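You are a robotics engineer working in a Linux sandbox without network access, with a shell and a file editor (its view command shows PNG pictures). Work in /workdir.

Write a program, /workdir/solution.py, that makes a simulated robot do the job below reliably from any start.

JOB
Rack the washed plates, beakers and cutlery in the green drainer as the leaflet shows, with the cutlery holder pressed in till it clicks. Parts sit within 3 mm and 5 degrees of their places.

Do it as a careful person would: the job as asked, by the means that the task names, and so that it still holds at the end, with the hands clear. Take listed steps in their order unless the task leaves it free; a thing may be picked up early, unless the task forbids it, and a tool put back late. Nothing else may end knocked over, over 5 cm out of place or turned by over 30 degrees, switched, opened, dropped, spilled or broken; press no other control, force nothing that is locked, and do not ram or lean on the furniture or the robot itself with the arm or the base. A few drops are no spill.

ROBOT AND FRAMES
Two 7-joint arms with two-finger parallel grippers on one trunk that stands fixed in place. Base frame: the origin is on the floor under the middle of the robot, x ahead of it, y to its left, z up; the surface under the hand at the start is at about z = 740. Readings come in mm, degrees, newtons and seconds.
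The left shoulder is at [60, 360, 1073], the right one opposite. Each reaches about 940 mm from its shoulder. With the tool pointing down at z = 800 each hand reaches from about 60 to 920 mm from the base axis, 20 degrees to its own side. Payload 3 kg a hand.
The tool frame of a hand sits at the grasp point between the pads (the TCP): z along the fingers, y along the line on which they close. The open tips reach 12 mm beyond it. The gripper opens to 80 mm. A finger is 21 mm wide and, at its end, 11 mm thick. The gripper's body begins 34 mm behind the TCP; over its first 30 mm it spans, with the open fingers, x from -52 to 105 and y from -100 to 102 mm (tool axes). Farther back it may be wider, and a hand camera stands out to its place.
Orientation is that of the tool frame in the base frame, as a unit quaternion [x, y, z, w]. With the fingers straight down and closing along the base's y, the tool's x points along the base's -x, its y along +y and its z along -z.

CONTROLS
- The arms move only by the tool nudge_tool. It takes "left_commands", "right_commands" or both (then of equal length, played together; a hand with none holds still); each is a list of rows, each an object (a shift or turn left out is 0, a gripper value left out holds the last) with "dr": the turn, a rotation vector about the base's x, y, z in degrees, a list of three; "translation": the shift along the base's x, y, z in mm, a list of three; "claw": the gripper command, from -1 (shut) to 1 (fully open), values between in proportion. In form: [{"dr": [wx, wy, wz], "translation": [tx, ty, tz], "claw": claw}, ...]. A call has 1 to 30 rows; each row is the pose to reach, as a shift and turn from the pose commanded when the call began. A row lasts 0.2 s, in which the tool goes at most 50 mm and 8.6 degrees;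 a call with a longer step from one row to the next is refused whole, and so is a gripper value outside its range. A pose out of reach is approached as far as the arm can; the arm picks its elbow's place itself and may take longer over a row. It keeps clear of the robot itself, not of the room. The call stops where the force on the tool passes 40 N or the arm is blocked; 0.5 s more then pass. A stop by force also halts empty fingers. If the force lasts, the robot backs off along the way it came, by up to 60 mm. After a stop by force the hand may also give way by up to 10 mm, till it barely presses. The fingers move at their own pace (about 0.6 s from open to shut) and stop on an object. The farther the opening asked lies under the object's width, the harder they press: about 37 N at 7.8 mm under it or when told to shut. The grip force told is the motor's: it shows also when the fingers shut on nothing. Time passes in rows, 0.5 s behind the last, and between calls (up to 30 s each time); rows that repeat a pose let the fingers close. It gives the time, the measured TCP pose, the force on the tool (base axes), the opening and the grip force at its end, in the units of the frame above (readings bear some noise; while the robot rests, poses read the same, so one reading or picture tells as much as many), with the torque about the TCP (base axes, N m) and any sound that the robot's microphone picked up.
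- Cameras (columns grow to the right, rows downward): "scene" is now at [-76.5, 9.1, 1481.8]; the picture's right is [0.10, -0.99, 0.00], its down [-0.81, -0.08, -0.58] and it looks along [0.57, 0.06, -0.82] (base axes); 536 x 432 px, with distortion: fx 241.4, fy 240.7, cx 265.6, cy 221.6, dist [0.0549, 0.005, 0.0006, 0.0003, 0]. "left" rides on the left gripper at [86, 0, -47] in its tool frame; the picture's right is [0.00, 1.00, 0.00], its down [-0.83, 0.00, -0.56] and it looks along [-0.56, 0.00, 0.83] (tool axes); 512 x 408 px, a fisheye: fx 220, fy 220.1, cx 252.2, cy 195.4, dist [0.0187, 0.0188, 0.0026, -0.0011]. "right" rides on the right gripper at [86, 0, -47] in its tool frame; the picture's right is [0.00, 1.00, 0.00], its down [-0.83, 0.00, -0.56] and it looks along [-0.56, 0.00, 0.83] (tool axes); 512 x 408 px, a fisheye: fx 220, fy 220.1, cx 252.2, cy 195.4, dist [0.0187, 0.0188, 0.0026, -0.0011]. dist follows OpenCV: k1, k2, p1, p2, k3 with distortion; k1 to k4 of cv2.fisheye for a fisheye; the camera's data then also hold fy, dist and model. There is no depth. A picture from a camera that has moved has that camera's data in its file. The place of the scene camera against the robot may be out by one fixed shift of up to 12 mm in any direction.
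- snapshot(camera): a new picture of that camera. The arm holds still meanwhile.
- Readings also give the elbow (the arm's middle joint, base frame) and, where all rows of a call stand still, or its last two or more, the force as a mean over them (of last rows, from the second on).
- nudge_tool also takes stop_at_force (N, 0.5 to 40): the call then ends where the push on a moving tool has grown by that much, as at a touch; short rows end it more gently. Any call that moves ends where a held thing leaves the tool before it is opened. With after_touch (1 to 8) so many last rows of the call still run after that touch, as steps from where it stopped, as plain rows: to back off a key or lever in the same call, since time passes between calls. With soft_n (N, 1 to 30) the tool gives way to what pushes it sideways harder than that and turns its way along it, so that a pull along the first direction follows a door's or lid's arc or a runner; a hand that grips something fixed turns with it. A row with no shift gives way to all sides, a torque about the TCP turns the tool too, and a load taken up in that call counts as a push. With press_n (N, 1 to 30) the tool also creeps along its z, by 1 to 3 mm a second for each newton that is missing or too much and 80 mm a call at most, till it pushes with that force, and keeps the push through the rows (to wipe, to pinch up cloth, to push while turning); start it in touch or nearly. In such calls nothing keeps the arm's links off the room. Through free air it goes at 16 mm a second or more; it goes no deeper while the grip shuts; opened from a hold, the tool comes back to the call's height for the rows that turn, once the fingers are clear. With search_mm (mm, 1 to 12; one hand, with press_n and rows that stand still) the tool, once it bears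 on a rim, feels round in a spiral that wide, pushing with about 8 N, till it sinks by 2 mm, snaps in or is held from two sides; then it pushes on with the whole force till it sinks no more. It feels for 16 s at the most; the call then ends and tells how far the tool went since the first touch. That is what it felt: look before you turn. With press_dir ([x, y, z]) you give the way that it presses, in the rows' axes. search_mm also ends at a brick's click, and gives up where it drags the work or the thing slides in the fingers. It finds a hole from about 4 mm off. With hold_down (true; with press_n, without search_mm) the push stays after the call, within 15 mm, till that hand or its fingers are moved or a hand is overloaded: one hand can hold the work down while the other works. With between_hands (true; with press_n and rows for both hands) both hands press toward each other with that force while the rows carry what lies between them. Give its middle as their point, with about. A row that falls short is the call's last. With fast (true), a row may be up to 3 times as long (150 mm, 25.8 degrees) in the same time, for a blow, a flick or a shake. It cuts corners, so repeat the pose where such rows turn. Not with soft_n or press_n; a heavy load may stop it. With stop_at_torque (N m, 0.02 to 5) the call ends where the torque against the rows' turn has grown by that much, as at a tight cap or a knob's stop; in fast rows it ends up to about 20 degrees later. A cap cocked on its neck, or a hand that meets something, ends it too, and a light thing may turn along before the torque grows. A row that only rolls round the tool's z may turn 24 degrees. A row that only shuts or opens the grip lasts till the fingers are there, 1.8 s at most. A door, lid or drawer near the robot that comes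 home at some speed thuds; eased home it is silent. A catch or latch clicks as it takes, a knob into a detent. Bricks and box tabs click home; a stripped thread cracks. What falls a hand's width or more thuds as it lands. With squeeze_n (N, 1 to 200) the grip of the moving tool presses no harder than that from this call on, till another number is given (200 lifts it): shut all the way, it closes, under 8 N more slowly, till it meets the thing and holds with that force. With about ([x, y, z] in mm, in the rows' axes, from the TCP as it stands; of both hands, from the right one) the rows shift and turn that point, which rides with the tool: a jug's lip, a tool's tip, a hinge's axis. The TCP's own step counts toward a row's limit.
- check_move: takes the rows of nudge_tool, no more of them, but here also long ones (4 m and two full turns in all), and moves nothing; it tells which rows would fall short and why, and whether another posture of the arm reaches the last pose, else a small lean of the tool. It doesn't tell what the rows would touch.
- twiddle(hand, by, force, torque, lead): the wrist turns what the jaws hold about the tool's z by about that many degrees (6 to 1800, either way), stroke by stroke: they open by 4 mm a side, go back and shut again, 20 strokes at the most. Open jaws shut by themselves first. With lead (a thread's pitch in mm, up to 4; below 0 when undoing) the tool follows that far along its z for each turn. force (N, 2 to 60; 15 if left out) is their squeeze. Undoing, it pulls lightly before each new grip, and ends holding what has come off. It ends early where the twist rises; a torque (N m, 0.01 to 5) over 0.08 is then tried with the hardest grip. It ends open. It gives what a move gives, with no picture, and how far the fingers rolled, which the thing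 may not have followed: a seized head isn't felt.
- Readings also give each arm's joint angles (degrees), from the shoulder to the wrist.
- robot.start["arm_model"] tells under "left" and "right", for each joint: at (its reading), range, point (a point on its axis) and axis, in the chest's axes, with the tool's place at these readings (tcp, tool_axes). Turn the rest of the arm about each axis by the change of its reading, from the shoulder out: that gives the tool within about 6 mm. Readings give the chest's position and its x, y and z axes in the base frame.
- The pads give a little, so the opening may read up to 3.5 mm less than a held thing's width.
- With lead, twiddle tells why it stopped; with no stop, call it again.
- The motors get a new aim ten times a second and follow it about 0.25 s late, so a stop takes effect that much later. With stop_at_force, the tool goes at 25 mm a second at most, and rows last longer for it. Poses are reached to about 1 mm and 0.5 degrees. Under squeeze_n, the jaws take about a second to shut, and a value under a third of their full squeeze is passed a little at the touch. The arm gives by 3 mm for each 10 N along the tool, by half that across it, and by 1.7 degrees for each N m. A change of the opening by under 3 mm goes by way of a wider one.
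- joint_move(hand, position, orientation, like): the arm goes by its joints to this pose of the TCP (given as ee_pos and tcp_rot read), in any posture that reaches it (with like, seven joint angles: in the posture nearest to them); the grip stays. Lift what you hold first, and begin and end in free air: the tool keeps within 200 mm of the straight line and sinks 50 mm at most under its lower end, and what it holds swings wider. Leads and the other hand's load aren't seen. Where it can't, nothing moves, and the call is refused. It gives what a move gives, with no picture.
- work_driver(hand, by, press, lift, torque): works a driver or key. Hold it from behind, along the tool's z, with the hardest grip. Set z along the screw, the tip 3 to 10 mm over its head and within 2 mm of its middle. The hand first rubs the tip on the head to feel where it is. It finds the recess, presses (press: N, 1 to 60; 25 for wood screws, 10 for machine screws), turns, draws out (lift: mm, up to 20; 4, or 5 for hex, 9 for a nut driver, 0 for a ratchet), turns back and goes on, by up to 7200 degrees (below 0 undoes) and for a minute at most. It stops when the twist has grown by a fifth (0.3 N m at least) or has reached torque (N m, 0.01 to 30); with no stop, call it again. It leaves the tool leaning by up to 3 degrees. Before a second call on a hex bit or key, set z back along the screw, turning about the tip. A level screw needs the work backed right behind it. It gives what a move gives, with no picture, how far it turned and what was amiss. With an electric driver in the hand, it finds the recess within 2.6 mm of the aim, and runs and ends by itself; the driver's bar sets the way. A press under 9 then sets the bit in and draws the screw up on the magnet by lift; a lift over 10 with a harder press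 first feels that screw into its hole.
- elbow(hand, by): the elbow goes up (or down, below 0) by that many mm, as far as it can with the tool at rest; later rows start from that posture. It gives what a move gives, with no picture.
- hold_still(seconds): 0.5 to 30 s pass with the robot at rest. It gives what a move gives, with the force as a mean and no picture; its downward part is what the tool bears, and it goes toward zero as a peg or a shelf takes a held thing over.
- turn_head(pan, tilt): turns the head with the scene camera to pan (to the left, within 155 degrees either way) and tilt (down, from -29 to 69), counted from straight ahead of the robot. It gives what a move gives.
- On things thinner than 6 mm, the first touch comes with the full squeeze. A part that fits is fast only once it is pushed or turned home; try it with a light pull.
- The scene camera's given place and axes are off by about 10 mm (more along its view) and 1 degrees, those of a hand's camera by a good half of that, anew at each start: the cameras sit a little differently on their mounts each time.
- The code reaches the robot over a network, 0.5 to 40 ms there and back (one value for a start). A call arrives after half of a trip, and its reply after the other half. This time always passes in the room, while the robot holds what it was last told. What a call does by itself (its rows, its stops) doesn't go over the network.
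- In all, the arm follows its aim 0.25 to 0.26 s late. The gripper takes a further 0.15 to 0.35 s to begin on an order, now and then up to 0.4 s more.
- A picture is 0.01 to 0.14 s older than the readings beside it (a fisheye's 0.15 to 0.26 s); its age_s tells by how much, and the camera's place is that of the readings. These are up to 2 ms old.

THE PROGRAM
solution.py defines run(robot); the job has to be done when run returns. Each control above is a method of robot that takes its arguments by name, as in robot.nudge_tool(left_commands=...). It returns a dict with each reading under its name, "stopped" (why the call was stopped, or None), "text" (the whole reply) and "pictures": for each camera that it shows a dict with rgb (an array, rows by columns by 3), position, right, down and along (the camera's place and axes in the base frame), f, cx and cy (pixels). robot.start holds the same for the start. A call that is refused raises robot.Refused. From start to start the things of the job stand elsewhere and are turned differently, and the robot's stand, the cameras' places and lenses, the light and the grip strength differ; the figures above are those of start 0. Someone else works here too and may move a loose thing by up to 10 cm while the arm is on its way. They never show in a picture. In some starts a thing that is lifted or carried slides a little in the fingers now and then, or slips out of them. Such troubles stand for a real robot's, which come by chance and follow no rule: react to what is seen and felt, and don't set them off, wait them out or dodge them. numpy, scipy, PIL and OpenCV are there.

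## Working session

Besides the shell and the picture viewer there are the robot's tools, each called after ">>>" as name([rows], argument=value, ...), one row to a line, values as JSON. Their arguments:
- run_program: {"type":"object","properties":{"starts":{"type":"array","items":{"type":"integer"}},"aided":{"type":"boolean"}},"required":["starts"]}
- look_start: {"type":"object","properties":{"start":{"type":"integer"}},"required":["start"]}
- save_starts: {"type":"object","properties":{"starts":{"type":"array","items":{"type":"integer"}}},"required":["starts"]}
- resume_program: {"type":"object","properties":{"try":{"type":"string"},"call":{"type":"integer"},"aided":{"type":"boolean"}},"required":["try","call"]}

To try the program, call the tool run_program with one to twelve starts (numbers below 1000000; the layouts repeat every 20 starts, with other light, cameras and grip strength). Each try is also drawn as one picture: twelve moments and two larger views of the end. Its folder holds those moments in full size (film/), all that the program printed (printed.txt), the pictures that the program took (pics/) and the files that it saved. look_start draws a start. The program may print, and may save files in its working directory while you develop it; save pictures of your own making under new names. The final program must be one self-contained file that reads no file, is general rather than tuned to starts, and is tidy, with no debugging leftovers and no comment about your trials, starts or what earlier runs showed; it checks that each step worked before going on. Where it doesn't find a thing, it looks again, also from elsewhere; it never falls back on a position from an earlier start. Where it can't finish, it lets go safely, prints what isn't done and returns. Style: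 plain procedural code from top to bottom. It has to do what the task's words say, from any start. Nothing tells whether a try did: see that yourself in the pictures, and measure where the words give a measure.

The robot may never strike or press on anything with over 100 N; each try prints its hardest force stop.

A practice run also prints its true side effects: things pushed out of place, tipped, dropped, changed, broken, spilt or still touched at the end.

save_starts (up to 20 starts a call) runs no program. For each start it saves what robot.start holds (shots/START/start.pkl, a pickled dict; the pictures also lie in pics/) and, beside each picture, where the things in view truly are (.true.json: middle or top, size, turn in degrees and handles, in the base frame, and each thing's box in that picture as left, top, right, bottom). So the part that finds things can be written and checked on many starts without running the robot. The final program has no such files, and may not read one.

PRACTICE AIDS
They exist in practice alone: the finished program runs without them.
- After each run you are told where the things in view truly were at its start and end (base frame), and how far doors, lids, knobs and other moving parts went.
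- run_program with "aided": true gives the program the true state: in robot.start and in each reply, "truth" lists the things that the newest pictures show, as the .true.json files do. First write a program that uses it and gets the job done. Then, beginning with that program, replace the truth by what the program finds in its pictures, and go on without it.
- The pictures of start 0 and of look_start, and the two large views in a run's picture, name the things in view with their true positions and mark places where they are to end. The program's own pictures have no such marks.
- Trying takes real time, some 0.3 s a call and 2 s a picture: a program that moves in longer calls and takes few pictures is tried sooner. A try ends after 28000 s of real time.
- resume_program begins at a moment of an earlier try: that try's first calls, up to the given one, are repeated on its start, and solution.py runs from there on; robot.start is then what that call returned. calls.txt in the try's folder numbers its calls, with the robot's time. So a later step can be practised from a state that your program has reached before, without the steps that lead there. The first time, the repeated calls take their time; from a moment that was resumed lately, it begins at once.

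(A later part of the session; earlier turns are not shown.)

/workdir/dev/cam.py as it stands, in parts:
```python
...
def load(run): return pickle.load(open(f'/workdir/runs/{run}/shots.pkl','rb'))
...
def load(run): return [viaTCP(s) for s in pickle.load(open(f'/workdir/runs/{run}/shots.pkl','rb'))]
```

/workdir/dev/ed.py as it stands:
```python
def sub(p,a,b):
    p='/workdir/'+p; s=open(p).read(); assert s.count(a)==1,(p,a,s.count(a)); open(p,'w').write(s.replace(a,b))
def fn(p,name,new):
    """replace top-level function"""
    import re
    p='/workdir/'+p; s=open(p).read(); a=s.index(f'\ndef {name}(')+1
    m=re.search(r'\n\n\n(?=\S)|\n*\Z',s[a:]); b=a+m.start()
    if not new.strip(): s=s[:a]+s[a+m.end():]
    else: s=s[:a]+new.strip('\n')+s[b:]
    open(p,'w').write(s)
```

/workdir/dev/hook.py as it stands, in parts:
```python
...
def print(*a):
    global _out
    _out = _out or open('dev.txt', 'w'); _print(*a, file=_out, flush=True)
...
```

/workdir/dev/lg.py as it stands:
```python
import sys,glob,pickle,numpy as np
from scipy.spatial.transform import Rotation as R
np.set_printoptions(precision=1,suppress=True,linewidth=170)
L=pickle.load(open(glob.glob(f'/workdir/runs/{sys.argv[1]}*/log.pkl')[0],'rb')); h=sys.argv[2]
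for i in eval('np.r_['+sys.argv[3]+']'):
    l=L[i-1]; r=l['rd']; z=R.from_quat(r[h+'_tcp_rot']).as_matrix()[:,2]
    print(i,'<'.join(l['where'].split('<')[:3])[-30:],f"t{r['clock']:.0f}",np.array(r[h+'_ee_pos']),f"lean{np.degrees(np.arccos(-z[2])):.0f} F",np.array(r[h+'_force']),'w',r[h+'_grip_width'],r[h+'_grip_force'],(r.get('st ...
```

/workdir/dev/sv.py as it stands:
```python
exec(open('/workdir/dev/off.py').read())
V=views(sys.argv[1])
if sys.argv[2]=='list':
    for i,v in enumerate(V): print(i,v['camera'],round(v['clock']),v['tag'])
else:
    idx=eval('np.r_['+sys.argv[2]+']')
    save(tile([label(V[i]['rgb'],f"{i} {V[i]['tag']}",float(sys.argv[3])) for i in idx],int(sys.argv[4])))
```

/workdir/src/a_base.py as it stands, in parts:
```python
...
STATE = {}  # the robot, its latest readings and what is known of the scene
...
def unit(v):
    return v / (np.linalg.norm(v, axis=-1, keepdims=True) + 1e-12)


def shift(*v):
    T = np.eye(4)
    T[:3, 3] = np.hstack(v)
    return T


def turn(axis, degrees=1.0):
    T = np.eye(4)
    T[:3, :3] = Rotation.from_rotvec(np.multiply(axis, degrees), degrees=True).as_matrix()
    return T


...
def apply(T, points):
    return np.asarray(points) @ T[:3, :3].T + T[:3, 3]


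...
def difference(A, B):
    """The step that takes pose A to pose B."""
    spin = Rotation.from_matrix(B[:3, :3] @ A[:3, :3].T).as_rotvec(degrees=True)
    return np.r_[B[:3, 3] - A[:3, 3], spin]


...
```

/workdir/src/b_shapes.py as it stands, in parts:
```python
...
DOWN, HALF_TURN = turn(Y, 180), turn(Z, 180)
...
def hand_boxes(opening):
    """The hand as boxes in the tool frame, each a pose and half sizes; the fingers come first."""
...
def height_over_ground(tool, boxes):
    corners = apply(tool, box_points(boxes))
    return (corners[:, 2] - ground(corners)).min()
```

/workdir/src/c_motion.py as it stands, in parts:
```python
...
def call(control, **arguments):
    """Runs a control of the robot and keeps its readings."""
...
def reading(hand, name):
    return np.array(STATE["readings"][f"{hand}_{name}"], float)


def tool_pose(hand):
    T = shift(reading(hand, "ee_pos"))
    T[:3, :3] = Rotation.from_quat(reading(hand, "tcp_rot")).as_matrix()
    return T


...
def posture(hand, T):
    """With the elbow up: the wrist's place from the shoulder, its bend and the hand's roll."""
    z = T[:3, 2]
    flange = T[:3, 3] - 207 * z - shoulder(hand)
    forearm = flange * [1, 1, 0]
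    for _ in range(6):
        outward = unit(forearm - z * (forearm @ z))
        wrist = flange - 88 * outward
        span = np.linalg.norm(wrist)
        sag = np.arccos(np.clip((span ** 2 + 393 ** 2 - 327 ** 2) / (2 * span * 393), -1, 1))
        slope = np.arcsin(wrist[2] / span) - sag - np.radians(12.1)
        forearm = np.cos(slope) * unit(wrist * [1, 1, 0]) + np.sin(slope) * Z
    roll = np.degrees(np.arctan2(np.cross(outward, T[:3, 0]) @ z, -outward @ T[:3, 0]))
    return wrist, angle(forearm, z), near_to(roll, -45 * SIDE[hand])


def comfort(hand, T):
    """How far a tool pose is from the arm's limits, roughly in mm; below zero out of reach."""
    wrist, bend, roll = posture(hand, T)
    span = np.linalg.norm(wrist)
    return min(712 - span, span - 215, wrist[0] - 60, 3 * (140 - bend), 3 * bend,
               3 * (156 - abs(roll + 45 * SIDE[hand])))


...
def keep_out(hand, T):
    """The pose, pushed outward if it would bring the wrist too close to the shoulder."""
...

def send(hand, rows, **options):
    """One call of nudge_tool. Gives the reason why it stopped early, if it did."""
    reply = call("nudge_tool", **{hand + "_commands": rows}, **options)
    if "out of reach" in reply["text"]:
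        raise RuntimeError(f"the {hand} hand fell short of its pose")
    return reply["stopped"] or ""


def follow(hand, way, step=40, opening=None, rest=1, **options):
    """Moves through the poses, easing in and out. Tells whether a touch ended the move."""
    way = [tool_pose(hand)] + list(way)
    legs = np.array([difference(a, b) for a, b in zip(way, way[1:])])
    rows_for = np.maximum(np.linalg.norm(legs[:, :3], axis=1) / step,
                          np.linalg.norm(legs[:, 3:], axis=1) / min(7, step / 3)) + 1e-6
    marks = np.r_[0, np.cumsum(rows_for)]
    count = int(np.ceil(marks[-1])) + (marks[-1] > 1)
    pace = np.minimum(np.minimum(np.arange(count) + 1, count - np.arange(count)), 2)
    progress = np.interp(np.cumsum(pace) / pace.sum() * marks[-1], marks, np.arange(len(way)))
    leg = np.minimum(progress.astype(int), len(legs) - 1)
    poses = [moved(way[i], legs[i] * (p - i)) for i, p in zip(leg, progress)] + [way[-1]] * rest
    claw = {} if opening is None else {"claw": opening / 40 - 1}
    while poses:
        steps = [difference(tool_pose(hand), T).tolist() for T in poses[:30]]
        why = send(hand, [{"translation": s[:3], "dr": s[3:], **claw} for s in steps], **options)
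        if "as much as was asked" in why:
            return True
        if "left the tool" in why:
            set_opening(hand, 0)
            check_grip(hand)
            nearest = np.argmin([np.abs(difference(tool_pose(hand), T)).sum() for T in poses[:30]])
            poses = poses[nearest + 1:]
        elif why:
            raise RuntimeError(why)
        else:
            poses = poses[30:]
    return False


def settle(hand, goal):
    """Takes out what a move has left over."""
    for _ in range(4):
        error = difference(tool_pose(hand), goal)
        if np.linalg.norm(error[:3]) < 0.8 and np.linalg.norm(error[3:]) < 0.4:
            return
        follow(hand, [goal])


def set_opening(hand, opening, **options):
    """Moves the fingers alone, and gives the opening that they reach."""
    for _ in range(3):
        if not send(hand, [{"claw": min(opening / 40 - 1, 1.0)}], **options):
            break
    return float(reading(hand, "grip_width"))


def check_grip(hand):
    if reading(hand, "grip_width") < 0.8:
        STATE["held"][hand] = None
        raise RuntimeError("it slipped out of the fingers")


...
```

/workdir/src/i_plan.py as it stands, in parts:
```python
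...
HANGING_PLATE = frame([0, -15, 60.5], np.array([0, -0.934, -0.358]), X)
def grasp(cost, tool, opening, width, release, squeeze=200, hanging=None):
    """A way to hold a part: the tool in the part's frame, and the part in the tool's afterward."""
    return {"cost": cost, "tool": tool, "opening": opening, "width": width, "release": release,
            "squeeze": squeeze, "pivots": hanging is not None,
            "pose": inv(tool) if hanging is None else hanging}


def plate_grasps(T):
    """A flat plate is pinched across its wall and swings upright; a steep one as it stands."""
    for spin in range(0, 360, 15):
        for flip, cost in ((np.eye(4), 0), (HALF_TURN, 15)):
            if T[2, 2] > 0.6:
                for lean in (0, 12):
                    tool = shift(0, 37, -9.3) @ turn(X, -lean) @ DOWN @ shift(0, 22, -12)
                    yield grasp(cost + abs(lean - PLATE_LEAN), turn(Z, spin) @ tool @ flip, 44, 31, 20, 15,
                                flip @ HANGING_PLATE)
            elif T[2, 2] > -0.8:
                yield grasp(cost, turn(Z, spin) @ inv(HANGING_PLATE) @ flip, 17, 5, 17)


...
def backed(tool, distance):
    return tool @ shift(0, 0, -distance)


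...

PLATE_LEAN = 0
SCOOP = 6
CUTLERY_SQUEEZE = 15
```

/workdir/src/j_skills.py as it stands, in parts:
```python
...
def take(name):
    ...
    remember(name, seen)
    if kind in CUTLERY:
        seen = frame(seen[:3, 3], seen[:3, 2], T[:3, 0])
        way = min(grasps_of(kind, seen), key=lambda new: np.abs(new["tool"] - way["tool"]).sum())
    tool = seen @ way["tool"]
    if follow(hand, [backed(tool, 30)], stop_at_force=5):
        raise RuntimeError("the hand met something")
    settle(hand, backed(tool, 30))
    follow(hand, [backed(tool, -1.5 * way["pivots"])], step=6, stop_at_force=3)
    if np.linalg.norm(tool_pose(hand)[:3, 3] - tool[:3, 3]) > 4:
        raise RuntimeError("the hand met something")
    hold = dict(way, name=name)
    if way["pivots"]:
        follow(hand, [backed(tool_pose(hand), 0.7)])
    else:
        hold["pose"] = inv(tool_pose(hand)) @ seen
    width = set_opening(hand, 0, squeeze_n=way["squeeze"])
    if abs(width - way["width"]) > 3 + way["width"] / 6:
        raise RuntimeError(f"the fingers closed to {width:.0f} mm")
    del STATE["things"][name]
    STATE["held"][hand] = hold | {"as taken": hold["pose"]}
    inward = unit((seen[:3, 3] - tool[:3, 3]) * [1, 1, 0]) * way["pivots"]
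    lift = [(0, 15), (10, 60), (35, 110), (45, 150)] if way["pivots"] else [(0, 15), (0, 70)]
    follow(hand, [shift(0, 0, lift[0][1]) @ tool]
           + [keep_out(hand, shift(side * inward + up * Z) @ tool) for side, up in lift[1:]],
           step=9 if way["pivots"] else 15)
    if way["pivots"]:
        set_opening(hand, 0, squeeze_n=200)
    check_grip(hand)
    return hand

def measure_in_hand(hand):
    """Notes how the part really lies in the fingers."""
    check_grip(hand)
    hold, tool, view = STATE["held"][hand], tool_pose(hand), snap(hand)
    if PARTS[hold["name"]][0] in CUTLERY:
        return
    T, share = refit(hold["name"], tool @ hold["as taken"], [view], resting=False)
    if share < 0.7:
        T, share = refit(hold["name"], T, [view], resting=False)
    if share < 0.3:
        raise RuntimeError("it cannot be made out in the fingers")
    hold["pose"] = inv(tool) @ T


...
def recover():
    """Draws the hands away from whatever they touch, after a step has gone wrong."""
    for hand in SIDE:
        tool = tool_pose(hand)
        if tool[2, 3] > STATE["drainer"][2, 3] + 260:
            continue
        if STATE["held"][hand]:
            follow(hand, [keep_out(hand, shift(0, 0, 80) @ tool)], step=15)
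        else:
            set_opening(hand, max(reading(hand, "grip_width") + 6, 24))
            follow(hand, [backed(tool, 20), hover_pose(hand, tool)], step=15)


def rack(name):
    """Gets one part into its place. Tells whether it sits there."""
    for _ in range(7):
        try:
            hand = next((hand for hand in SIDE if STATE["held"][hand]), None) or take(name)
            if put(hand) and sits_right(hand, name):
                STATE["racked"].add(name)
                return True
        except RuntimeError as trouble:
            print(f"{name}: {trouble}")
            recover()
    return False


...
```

```bash
cd /workdir && python - <<'E'
exec(open('/workdir/dev/ed.py').read())
sub('src/c_motion.py','''    forearm = flange * [1, 1, 0]
    for _ in range(6):
        outward = unit(forearm - z * (forearm @ z))
''','''    forearm, ahead = flange * [1, 1, 0], unit(np.cross(z, np.cross(Z, flange)))
    for _ in range(6):
        outward = unit(forearm - z * (forearm @ z))
        outward -= 2 * min(outward @ ahead, 0) * ahead
''')
sub('src/c_motion.py','''    return min(712 - span, span - 215, wrist[0] - 60, 3 * (140 - bend), 3 * bend,
''','''    return min(712 - span, span - 215, wrist[0] - 60, 3 * (140 - bend),
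''')
fn('src/c_motion.py','send','''
def send(hand, rows, **options):
    """One call of nudge_tool. Gives the reason why it ended early, if it did."""
    reply = call("nudge_tool", **{hand + "_commands": rows}, **options)
    return reply["stopped"] or "out of reach" * ("out of reach" in reply["text"])
''')
s=open('src/c_motion.py').read()
a=s.index('    while poses:'); b=s.index('def settle(')
s=s[:a]+'''    while poses:
        steps = [difference(tool_pose(hand), T).tolist() for T in poses[:30]]
        why = send(hand, [{"translation": s[:3], "dr": s[3:], **claw} for s in steps], **options)
        gaps = [np.linalg.norm(difference(tool_pose(hand), T)) for T in poses[:30]]
        if "as much as was asked" in why:
            return True
        if "left the tool" in why:
            set_opening(hand, 0)
            check_grip(hand)
        elif why and why != "out of reach":
            raise RuntimeError(why)
        poses = poses[np.argmin(gaps) + 1 if why else 30:]
    if np.linalg.norm(difference(tool_pose(hand), way[-1])) > 10:
        raise RuntimeError(f"the {hand} hand fell short of its pose")
    return False


'''+s[b:]
open('src/c_motion.py','w').write(s)
fn('src/i_plan.py','plate_grasps','''
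def plate_grasps(T):
    """A flat plate is pinched across its wall and swings upright; a steep one as it stands."""
    for spin in range(0, 360, 15):
        for flip, cost in ((np.eye(4), 0), (HALF_TURN, 15)):
            if T[2, 2] > 0.6:
                for lean, radius, height, width in ((10, 60.5, 1.6, 27), (0, 59, 3.5, 30)):
                    tool = turn(Z, spin) @ shift(0, radius, height) @ turn(X, -lean) @ DOWN @ flip
                    yield grasp(cost + 25 * (lean == 0), tool, 44, width, 20, 200, flip @ HANGING_PLATE)
            elif T[2, 2] > -0.8:
                yield grasp(cost, turn(Z, spin) @ inv(HANGING_PLATE) @ flip, 17, 5, 17)
''')
sub('src/i_plan.py','PLATE_LEAN = 0\n','')
s=open('src/j_skills.py').read()
a=s.index('    inward = unit((seen'); b=s.index('def measure_in_hand(')
s=s[:a]+'''    tool = tool_pose(hand)
    if way["pivots"]:
        inward = unit((seen[:3, 3] - tool[:3, 3]) * [1, 1, 0])
        swing_up(hand, tool, inward)
    else:
        follow(hand, [shift(0, 0, 15) @ tool, keep_out(hand, shift(0, 0, 70) @ tool)], step=15)
    check_grip(hand)
    return hand


def swing_up(hand, tool, inward):
    """Lifts a plate in an arc over its far edge, so that it turns upright in the fingers."""
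    arc = [shift(side * inward + up * Z) @ tool
           for side, up in ((0, 10), (5, 35), (20, 70), (42, 100), (62, 125), (66, 150))]
    follow(hand, arc[:2], step=9)
    if reading(hand, "grip_width") > 27:
        follow(hand, [tool], step=9)
        STATE["held"][hand] = None
        raise RuntimeError("it does not turn in the fingers")
    follow(hand, [keep_out(hand, T) for T in arc[2:]], step=12)


'''+s[b:]
open('src/j_skills.py','w').write(s)
E
python - <<'E'
exec(open('/workdir/dev/off.py').read())
lean=10;opening=44
t=shift(0, 80, -12.2) @ turn(X, -lean) @ DOWN @ shift(0, -opening / 2 - 11, -12) @ shift(0, 11, 0) @ shift(0, 0, -11 * np.tan(np.radians(lean))); print(t[:3,3], height_over_ground(shift(455,400,763)@shift(0,60.5,1.6)@turn(X,-10)@DOWN,hand_boxes(44)[:6]))
print(comfort('left',shift(305,345,766)@DOWN), comfort('left',shift(345,345,766)@DOWN))
L=pickle.load(open('/workdir/runs/022_start102/log.pkl','rb')); last=None
for i,l in enumerate(L):
    if not l['truth']: continue
    p=sorted((t['centre'][1],t['tilt']) for t in l['truth'] if t['name']=='small plate' and 835<t['centre'][2]<850 and t['centre'][1]<230)
    k=[round(a[1]/6) for a in p]
    if k!=last and p: print(i+1,l['tag'],l['where'][:30],p); last=k
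E
grep -A14 "== pink" runs/022_start102/dev.txt | tail -11 | cut -c1-130
```

```text
[-0.   60.75  5.35] -3.1217310768221296
-28.470486877372963 6.279403383179101
35 first lime plate send<follow<put<rack<rack [(211.0, 86)]
60 blue plate send<follow<put<rack<rack [(176.0, 86), (211.0, 86)]
86 second lime plate send<follow<put<rack<rack [(142.0, 87), (177.0, 86), (211.0, 86)]
121 pink plate send<follow<put<rack<rack [(107.0, 87), (143.0, 86), (177.0, 86), (211.0, 86)]
290 near spoon send<follow<let_go<put<rack<ra [(224.0, 78)]
291 near spoon send<follow<travel<look<sits_r [(99.0, 101), (143.0, 86), (170.0, 94), (197.0, 110)]
   grasp left at [287.6 567.1 760.9] tilt 2/-118 tool [  1.8  -0.9 -14.3] cost 0 comfort 41 0.6s
   hand: shift [-0.8 -8.7 -3.2] turn 7.1 w 7.4 err [ 1.1  0.7 -4.4] tilt 79.9/79
   sits 7.3 6.6 s0.88 err [ 2.1 -7.5 -3.9] tilt 80.5/86
   sits 3.0 3.0 s0.35 err [-1.3  1.5 -1.3] tilt 88.3/86
   sits 2.2 2.5 s0.88 err [-1.6 -2.  -2.3] tilt 84.7/86
== yellow beaker call 129 t 252
   grasp right at [ 657.9 -106.8  786.6] tilt 14/1 tool [-0.1 13.6  9.6] cost 0 comfort 96 3.0s
   hand: shift [-0.7  0.7  0. ] turn 0.7 w 47.6 err [-0.3  0.2 -0.5] tilt 0.7/1
   sits 1.5 0.2 s0.99 err [-0.6  0.   0. ] tilt 0.2/0
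== purple beaker call 147 t 291
   grasp right at [ 663.5 -300.7  780.9] tilt 0/86 tool [-0.2  0.   5. ] cost 0 comfort 98 2.2s
```

```bash
cd /workdir && python - <<'E'
exec(open('/workdir/dev/ed.py').read())
sub('src/i_plan.py','(10, 60.5, 1.6, 27)','(10, 60.5, 5.3, 27)')
sub('src/j_skills.py','''backed(tool, -1.5 * way["pivots"])], step=6, stop_at_force=3)
    if np.linalg.norm(tool_pose(hand)[:3, 3] - tool[:3, 3]) > 4:''','''backed(tool, -4 * way["pivots"])], step=6, stop_at_force=3)
    if apply(inv(tool), tool_pose(hand)[:3, 3])[2] < -4:''')
E
sed -n '/== cutlery holder/,$p' runs/022_start102/dev.txt | cut -c1-130; python dev/lg.py 022_start102 right 283:291;  python dev/sv.py 022_start102 list | tail -17 | cut -c1-42| tr '\n' ';'
```

```text
== cutlery holder call 188 t 368
   grasp right at [ 540.5 -213.1  788.1] tilt 1/43 tool [-0.5  0.5 28.4] cost 0 comfort 74 0.1s
   hand: shift [-1.   0.4  0.5] turn 1.6 w 31.4 err [0.8 0.5 0.1] tilt 1.5/1
   >> 206 nudge_tool the right tool went since the first touch: [-0.2, 0.4, -6.2]
   >> 206 nudge_tool row 5 (right hand): it sank and bears again, or is held from two sides
cutlery holder: it did not click
   hand: shift [-0.1  0.1 -4. ] turn 0.4 w 31.4 err [ 1.   0.3 -0.3] tilt 0.3/3
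   >> 216 nudge_tool the right tool went since the first touch: [2.1, 0.1, -4.4]
   >> 216 nudge_tool heard: snap
   >> 216 nudge_tool row 5 (right hand): it sank and bears again, or is held from two sides
   sits 1.4 0.5 s0.82 err [ 0.1  0.9 -0.8] tilt 0.5/0
== far spoon call 220 t 420
   grasp right at [ 381.5 -204.4  759. ] tilt 90/-92 tool [28. -1. 88.] cost 0 comfort 77 0.1s
   hand: shift [0. 0. 0.] turn 0.0 w 6.0 err [-0.6  3.1  3.3] tilt 89.8/88
   grasp right at [ 496.2 -218.4  759. ] tilt 90/-92 tool [28. -1. 88.] cost 0 comfort 84 0.1s
   hand: shift [0. 0. 0.] turn 0.0 w 5.9 err [-0.8  2.2  4.9] tilt 90.2/88
   grasp right at [ 500.  -217.6  759. ] tilt 90/-90 tool [28. -0. 90.] cost 0 comfort 87 0.1s
   hand: shift [0. 0. 0.] turn 0.0 w 5.9 err [-0.9  6.7 -1.1] tilt 10.5/7
== near spoon call 274 t 517
   grasp right at [ 438.5 -204.4  759. ] tilt 90/-92 tool [28. -1. 88.] cost 0 comfort 79 0.1s
   >> 283 nudge_tool row 8 (right hand): the held thing left the tool
   hand: shift [0. 0. 0.] turn 0.0 w 0.9 err [-88.6   7.3  96.8] tilt 10.6/10
== ladle call 295 t 558
   grasp right at [ 320.  -222.4  770. ] tilt 90/-90 tool [28. -0. 90.] cost 0 comfort 55 0.1s
   hand: shift [0. 0. 0.] turn 0.0 w 6.0 err [ 0.2 10.4  1.2] tilt 10.8/11
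283 send<follow<travel t536 [ 435.5 -162.   919.7] lean7 F [-0.8  1.8 -0.2] w 0.9 0.1 in row 8 (right hand): the held 
284 send<set_opening<follow t537 [ 436.  -164.9  919.6] lean7 F [ 0.1 -0.4 -0.1] w 0.9 0.0 
285 send<follow<travel t540 [410.4 -63.5 965.8] lean60 F [-0.4  0.2  0.3] w 0.9 0.0 
286 snap<snap<measure_in_hand t540 [410.4 -63.5 965.8] lean60 F [-0.4  0.2  0.3] w 0.9 0.0 
287 send<follow<put t541 [411.3 -64.6 951.2] lean60 F [-0.1 -0.3  0.1] w 0.9 0.0 
288 send<follow<put t545 [410.3 -65.6 871. ] lean59 F [-0.4 -0.8 -0.3] w 0.9 0.1 in row 18 (right hand): the forc
289 send<set_opening<let_go t546 [410.3 -65.5 871. ] lean59 F [ 0.9 -1.   0. ] w 24.0 0.0 
290 send<follow<let_go t548 [411.8 -20.6 901.7] lean58 F [  0.3 -17.1   4.5] w 24.0 0.1 
52 right 470 far spoon measure_in_hand<mea;53 right 481 far spoon look<find;54 right 487 far spoon take<rack;55 right 500 far spoon measure_in_hand<mea;56 right 514 far spoon look<sits_right;57 right 517 far spoon look<sits_right;58 right 521 near spoon look<find;59 right 526 near spoon take<rack;60 right 540 near spoon measure_in_hand<me;61 right 553 near spoon look<sits_right;62 right 558 near spoon look<sits_right;63 right 561 ladle look<find;64 right 567 ladle take<rack;65 right 580 ladle measure_in_hand<measure;66 right 594 ladle look<sits_right;67 right 598 ladle look<sits_right;68 scene 602 end run<<module>;
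```

```bash
cd /workdir && for s in 105 106 100; do sed -n '/== far spoon/,$p' runs/022_start$s/dev.txt | cut -c1-100 | head -9; python dev/sv.py 022_start$s list | grep spoon | head -9| awk '{printf "%s:%s ", $1, $6}'; echo; done
```

```text
== far spoon call 242 t 490
   grasp right at [ 315.9 -385.6  758.9] tilt 90/-90 tool [28. -0. 90.] cost 0 comfort 49 0.1s
far spoon: it is no longer where it was
   grasp right at [ 319.7 -384.8  758.9] tilt 90/-90 tool [28. -0. 90.] cost 0 comfort 52 0.1s
far spoon: it is no longer where it was
   grasp right at [ 321.9 -385.6  758.9] tilt 90/-88 tool [28.  1. 92.] cost 0 comfort 55 0.1s
far spoon: it is no longer where it was
   grasp right at [ 319.7 -384.8  758.9] tilt 90/-90 tool [28. -0. 90.] cost 0 comfort 52 0.1s
   hand: shift [0. 0. 0.] turn 0.0 w 6.6 err [ 60.  135.9 184.6] tilt 10.3/90
52:look<find 53:look<find 54:look<find 55:look<find 56:take<rack 57:look<find 58:take<rack 59:look<find 60:take<rack 
== far spoon call 232 t 452
   grasp right at [ 382.  -204.9  759.9] tilt 90/-92 tool [28. -1. 88.] cost 0 comfort 77 0.1s
far spoon: the fingers closed to 0 mm
far spoon: there is no way to take it
far spoon: there is no way to take it
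far spoon: there is no way to take it
far spoon: there is no way to take it
far spoon: there is no way to take it
far spoon: there is no way to take it
47:look<find 48:look<find 49:look<find 50:take<rack 51:look<find 52:look<find 53:look<find 54:look<find 55:look<find 
== far spoon call 200 t 400
   grasp right at [ 332.1 -252.   758.8] tilt 90/-90 tool [28. -0. 90.] cost 0 comfort 63 0.1s
far spoon: the hand met something
   grasp right at [ 353.  -306.   758.8] tilt 90/-86 tool [27.9  2.  94. ] cost 0 comfort 74 0.1s
far spoon: it is no longer where it was
   grasp right at [ 347.8 -308.2  758.8] tilt 90/-86 tool [27.9  2.  94. ] cost 0 comfort 70 0.1s
   hand: shift [0. 0. 0.] turn 0.0 w 6.1 err [-0.4  6.2  1.5] tilt 10.6/9
== near spoon call 233 t 468
   grasp right at [ 389.9 -254.2  758.8] tilt 90/-90 tool [28. -0. 90.] cost 0 comfort 82 0.1s
46:look<find 47:take<rack 48:look<find 49:take<rack 50:look<find 51:take<rack 52:measure_in_hand<measure_in_hand 53:look<sits_right 54:look<sits_right 
```

```bash
cd /workdir; cat build.sh; wc -l src/*.py; cat src/a_base.py src/b_shapes.py
```

```text
#!/bin/bash
cd /workdir; cat src/*.py "$@" > solution.py
   75 src/a_base.py
  154 src/b_shapes.py
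  200 src/c_motion.py
  190 src/d_camera.py
  131 src/e_drainer.py
  145 src/f_parts.py
   55 src/g_cutlery.py
   88 src/h_find.py
  196 src/i_plan.py
  216 src/j_skills.py
 1450 total
"""Racks the plates, beakers and cutlery in the green drainer, as its leaflet shows.

Lengths are in mm, angles in degrees. A pose is a 4 x 4 matrix in the base frame.
A step that goes wrong raises RuntimeError; the part is then found afresh and tried again.
"""
from functools import cache

import cv2
import numpy as np
from scipy.fft import fft2, ifft2
from scipy.linalg import inv
from scipy.ndimage import gaussian_filter1d, map_coordinates
from scipy.optimize import least_squares
from scipy.spatial import ConvexHull
from scipy.spatial.transform import Rotation

STATE = {}  # the robot, its latest readings and what is known of the scene


# ---------------------------------------------------------------- poses

X, Y, Z = np.eye(3)


def unit(v):
    return v / (np.linalg.norm(v, axis=-1, keepdims=True) + 1e-12)


def shift(*v):
    T = np.eye(4)
    T[:3, 3] = np.hstack(v)
    return T


def turn(axis, degrees=1.0):
    T = np.eye(4)
    T[:3, :3] = Rotation.from_rotvec(np.multiply(axis, degrees), degrees=True).as_matrix()
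    return T


def frame(origin, z, x):
    """The pose at origin with that z axis and its x axis as near to x as can be."""
    z = unit(z)
    y = unit(np.cross(z, x))
    T = shift(origin)
    T[:3, :3] = np.column_stack([np.cross(y, z), y, z])
    return T


def apply(T, points):
    return np.asarray(points) @ T[:3, :3].T + T[:3, 3]


def moved(T, step):
    """T shifted by step[:3] and turned about its own origin by step[3:], in base axes."""
    return shift(T[:3, 3] + step[:3]) @ turn(step[3:]) @ shift(-T[:3, 3]) @ T


def difference(A, B):
    """The step that takes pose A to pose B."""
    spin = Rotation.from_matrix(B[:3, :3] @ A[:3, :3].T).as_rotvec(degrees=True)
    return np.r_[B[:3, 3] - A[:3, 3], spin]


def angle(a, b):
    return np.degrees(np.arccos(np.clip(unit(a) @ unit(b), -1, 1)))


def bearing(v):
    return np.degrees(np.arctan2(v[1], v[0]))


def near_to(degrees, middle):
    return middle + (degrees - middle + 180) % 360 - 180


# ---------------------------------------------------------------- shapes

def line(a, b, spacing=5):
    count = int(np.ceil(np.linalg.norm(np.subtract(b, a)) / spacing)) + 1
    return np.linspace(a, b, count)


def ring(radius, height, count):
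    a = np.arange(count) * 2 * np.pi / count
    return np.column_stack([radius * np.cos(a), radius * np.sin(a), np.full(count, height)])


def lathe(profile, count):
    """Points on the surface that a (radius, height) profile sweeps round the z axis."""
    section = np.vstack([line(a, b, 7) for a, b in zip(profile, profile[1:])])
    return np.vstack([ring(r, z, count) for r, z in np.unique(section, axis=0)])


def sheet(a, b, c, spacing=8):
    """Points on the parallelogram with corner a and its neighbours b and c."""
    return (line(a, b, spacing)[:, None] + line(a, c, spacing) - a).reshape(-1, 3)


def cutlery_outline(length, bowl_length, bowl_width):
    """The closed outline of a piece whose handle rises along z from the origin."""
    a = np.linspace(0.2, 2 * np.pi - 0.2, 41)
    bowl = np.column_stack([bowl_width / 2 * np.sin(a), 0 * a,
                            length - bowl_length / 2 * (1 + np.cos(a))])
    side = line([4.2, 0, 0], [3.3, 0, length - bowl_length - 4], 4)
    return np.vstack([side, bowl, side[::-1] * [-1, 1, 1], [[0, 0, 0]]])


def cutlery_shape(length, bowl_length, bowl_width, depth):
    """The hollow of the bowl faces +y."""
    dome = lathe([(1, 0), (0.92, 0.39), (0.71, 0.71), (0.38, 0.92), (0, 1)], 16)[:, [0, 2, 1]]
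    dome = dome * [bowl_width / 2, -depth, bowl_length / 2] + [0, 0, length - bowl_length / 2]
    return np.vstack([cutlery_outline(length, bowl_length, bowl_width), dome])


def holder_pieces():
    cup = lathe([(11, -31.5), (16.7, 36.8), (16, 37.5)], 32)
    base = np.vstack([sheet([-64, -17, z], [64, -17, z], [-64, 17, z]) for z in (-37.5, -32)])
    web = np.vstack([sheet([-44, y, -32], [44, y, -32], [-44, y, 17.5]) for y in (-1.5, 1.5)])
    return [cup + x * X for x in CUPS] + [base, web]


def hull(points):
    return points[ConvexHull(points).vertices]


def drainer_shape():
    corners = [(-120, -165, 38), (120, -165, 38), (120, 165, 38), (-120, 165, 38)]
    rim = [sheet(a, b, np.multiply(a, [1, 1, 0])) for a, b in zip(corners, corners[1:] + corners)]
    floor = sheet([-120, -165, 20], [120, -165, 20], [-120, 165, 20], 12)
    dividers = [sheet([-72, y, 20], [72, y, 20], [-72, y, 88]) for y in DIVIDERS]
    pegs = [lathe([(24, 20), (6, 80)], 12) + [x, PEG_ROW, 0] for x in (-73, 0, 73)]
    rests = [line([-92, -225, 7], [5, -225, 7]), line([-157, -226, 19], [-113, -226, 19])]
    return np.vstack(rim + [floor] + dividers + pegs + rests)


def leaflet_shape():
    """A leaning card and its prop; the origin is the middle of the card's foot."""
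    return np.vstack([sheet([x, -214, 0], [x, 214, 0], [134, -214, 265], 9) for x in (0, 193)])


# The drainer's frame lies under its middle, on the board, with the plate slots toward +y.
DIVIDERS = 151.7 - 34.4 * np.arange(5)
PEG_ROW, SOCKET_ROW, FLOOR, BOARD_THICKNESS = -50, -132, 20, 10
CUPS = (44.5, 0, -44.5)

# Plates have z toward the hollow, beakers toward the closed end, the holder toward the mouths.
CUTLERY = {"spoon": (149, 45.5, 31, 9), "ladle": (184, 46.5, 46.5, 20)}
PIECES = {
    "plate": [lathe([(0, -13), (42, -13), (56, 6)], 64), lathe([(56, 6), (75, 10.5), (75, 12.5)], 64)],
    "beaker": [lathe([(29, -41), (29, -39), (23.4, 39.5), (22, 41), (0, 41)], 40)],
    "holder": holder_pieces(),
    "spoon": [cutlery_shape(*CUTLERY["spoon"])],
    "ladle": [cutlery_shape(*CUTLERY["ladle"])],
    "drainer": [drainer_shape()],
    "leaflet": [leaflet_shape()],
}
SHAPES = {kind: np.vstack(pieces) for kind, pieces in PIECES.items()}
HULLS = {kind: [hull(piece) for piece in pieces] for kind, pieces in PIECES.items()}

# The leaflet's steps in their order: each part's kind, colour and place in the drainer's frame.
PARTS = {
    "first lime plate": ("plate", "lime", shift(0, 136.2, 95) @ turn(X, 87)),
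    "blue plate": ("plate", "blue", shift(0, 101.8, 95) @ turn(X, 87)),
    "second lime plate": ("plate", "lime", shift(0, 67.4, 95) @ turn(X, 87)),
    "pink plate": ("plate", "pink", shift(0, 33.0, 95) @ turn(X, 87)),
    "yellow beaker": ("beaker", "yellow", shift(73, PEG_ROW, FLOOR + 41)),
    "purple beaker": ("beaker", "purple", shift(0, PEG_ROW, FLOOR + 41)),
    "orange beaker": ("beaker", "orange", shift(-73, PEG_ROW, FLOOR + 41)),
    "cutlery holder": ("holder", "teal", shift(0, SOCKET_ROW, FLOOR + 37.5)),
    "far spoon": ("spoon", None, shift(CUPS[0], SOCKET_ROW + 1, FLOOR + 6) @ turn(X, 10.5)),
    "near spoon": ("spoon", None, shift(CUPS[2], SOCKET_ROW + 1, FLOOR + 6) @ turn(X, 10.5)),
    "ladle": ("ladle", None, shift(CUPS[1], SOCKET_ROW + 1, FLOOR + 6) @ turn(X, 10.5)),
}

DOWN, HALF_TURN = turn(Y, 180), turn(Z, 180)
CAMERA_MOUNT = frame([86, 0, -47], np.array([-0.562, 0, 0.827]), Y)


@cache
def hand_boxes(opening):
    """The hand as boxes in the tool frame, each a pose and half sizes; the fingers come first."""
    finger = [(shift(0, 6, 2.5), (10.5, 6, 9.5)), (shift(0, 12, -8) @ turn(X, 25), (10.5, 6, 16)),
              (shift(0, 19, -27), (10.5, 9, 7))]
    boxes = [(side @ shift(0, opening / 2, 0) @ T, half) for T, half in finger
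             for side in (np.eye(4), HALF_TURN)]
    return boxes + [(shift(0, 0, -72), (29, 104, 40)), (shift(-41, 0, -62), (12, 21, 21)),
                    (CAMERA_MOUNT @ shift(0, 4, -20), (16, 15, 15)),
                    (shift(55, 0, -83), (26, 6, 15)), (shift(0, 0, -135), (16, 100, 23)),
                    (shift(0, 0, -186), (44, 44, 74))]


def box_points(boxes):
    """The corners of the boxes, and the middles of their edges and faces."""
    cube = np.mgrid[-1:2, -1:2, -1:2].reshape(3, -1).T
    return np.vstack([apply(T, cube * half) for T, half in boxes])


def box_distance(boxes, points):
    """How far each point lies outside the boxes; below zero inside."""
    gaps = np.array([np.abs(apply(inv(T), points)) - half for T, half in boxes])
    return (np.linalg.norm(np.maximum(gaps, 0), axis=2) + np.minimum(gaps.max(2), 0)).min(0)


def ground(points):
    """The height of the drainer's floor, the board or the table under each point."""
    local = apply(inv(STATE["drainer"]), points)
    on_board = (np.abs(local[..., 0]) < 180) & (np.abs(local[..., 1] - 65) < 485)
    in_drainer = np.all(np.abs(local[..., :2]) < [115, 160], axis=-1)
    return STATE["drainer"][2, 3] - BOARD_THICKNESS * ~on_board + FLOOR * in_drainer


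def obstacles(without=None):
    """Points on everything that is known to stand on the table."""
    return np.vstack([np.zeros((0, 3))] + [
        apply(T, SHAPES[kind]) for name, (kind, T) in STATE["things"].items() if name != without])


def clearance(tool, boxes, points):
    """The least gap from the boxes, with the tool at that pose, to the points; 30 at the most."""
    corners = apply(tool, box_points(boxes))
    close = np.all((points > corners.min(0) - 30) & (points < corners.max(0) + 30), axis=1)
    return box_distance(boxes, apply(inv(tool), points[close])).min(initial=30)


def height_over_ground(tool, boxes):
    corners = apply(tool, box_points(boxes))
    return (corners[:, 2] - ground(corners)).min()
```

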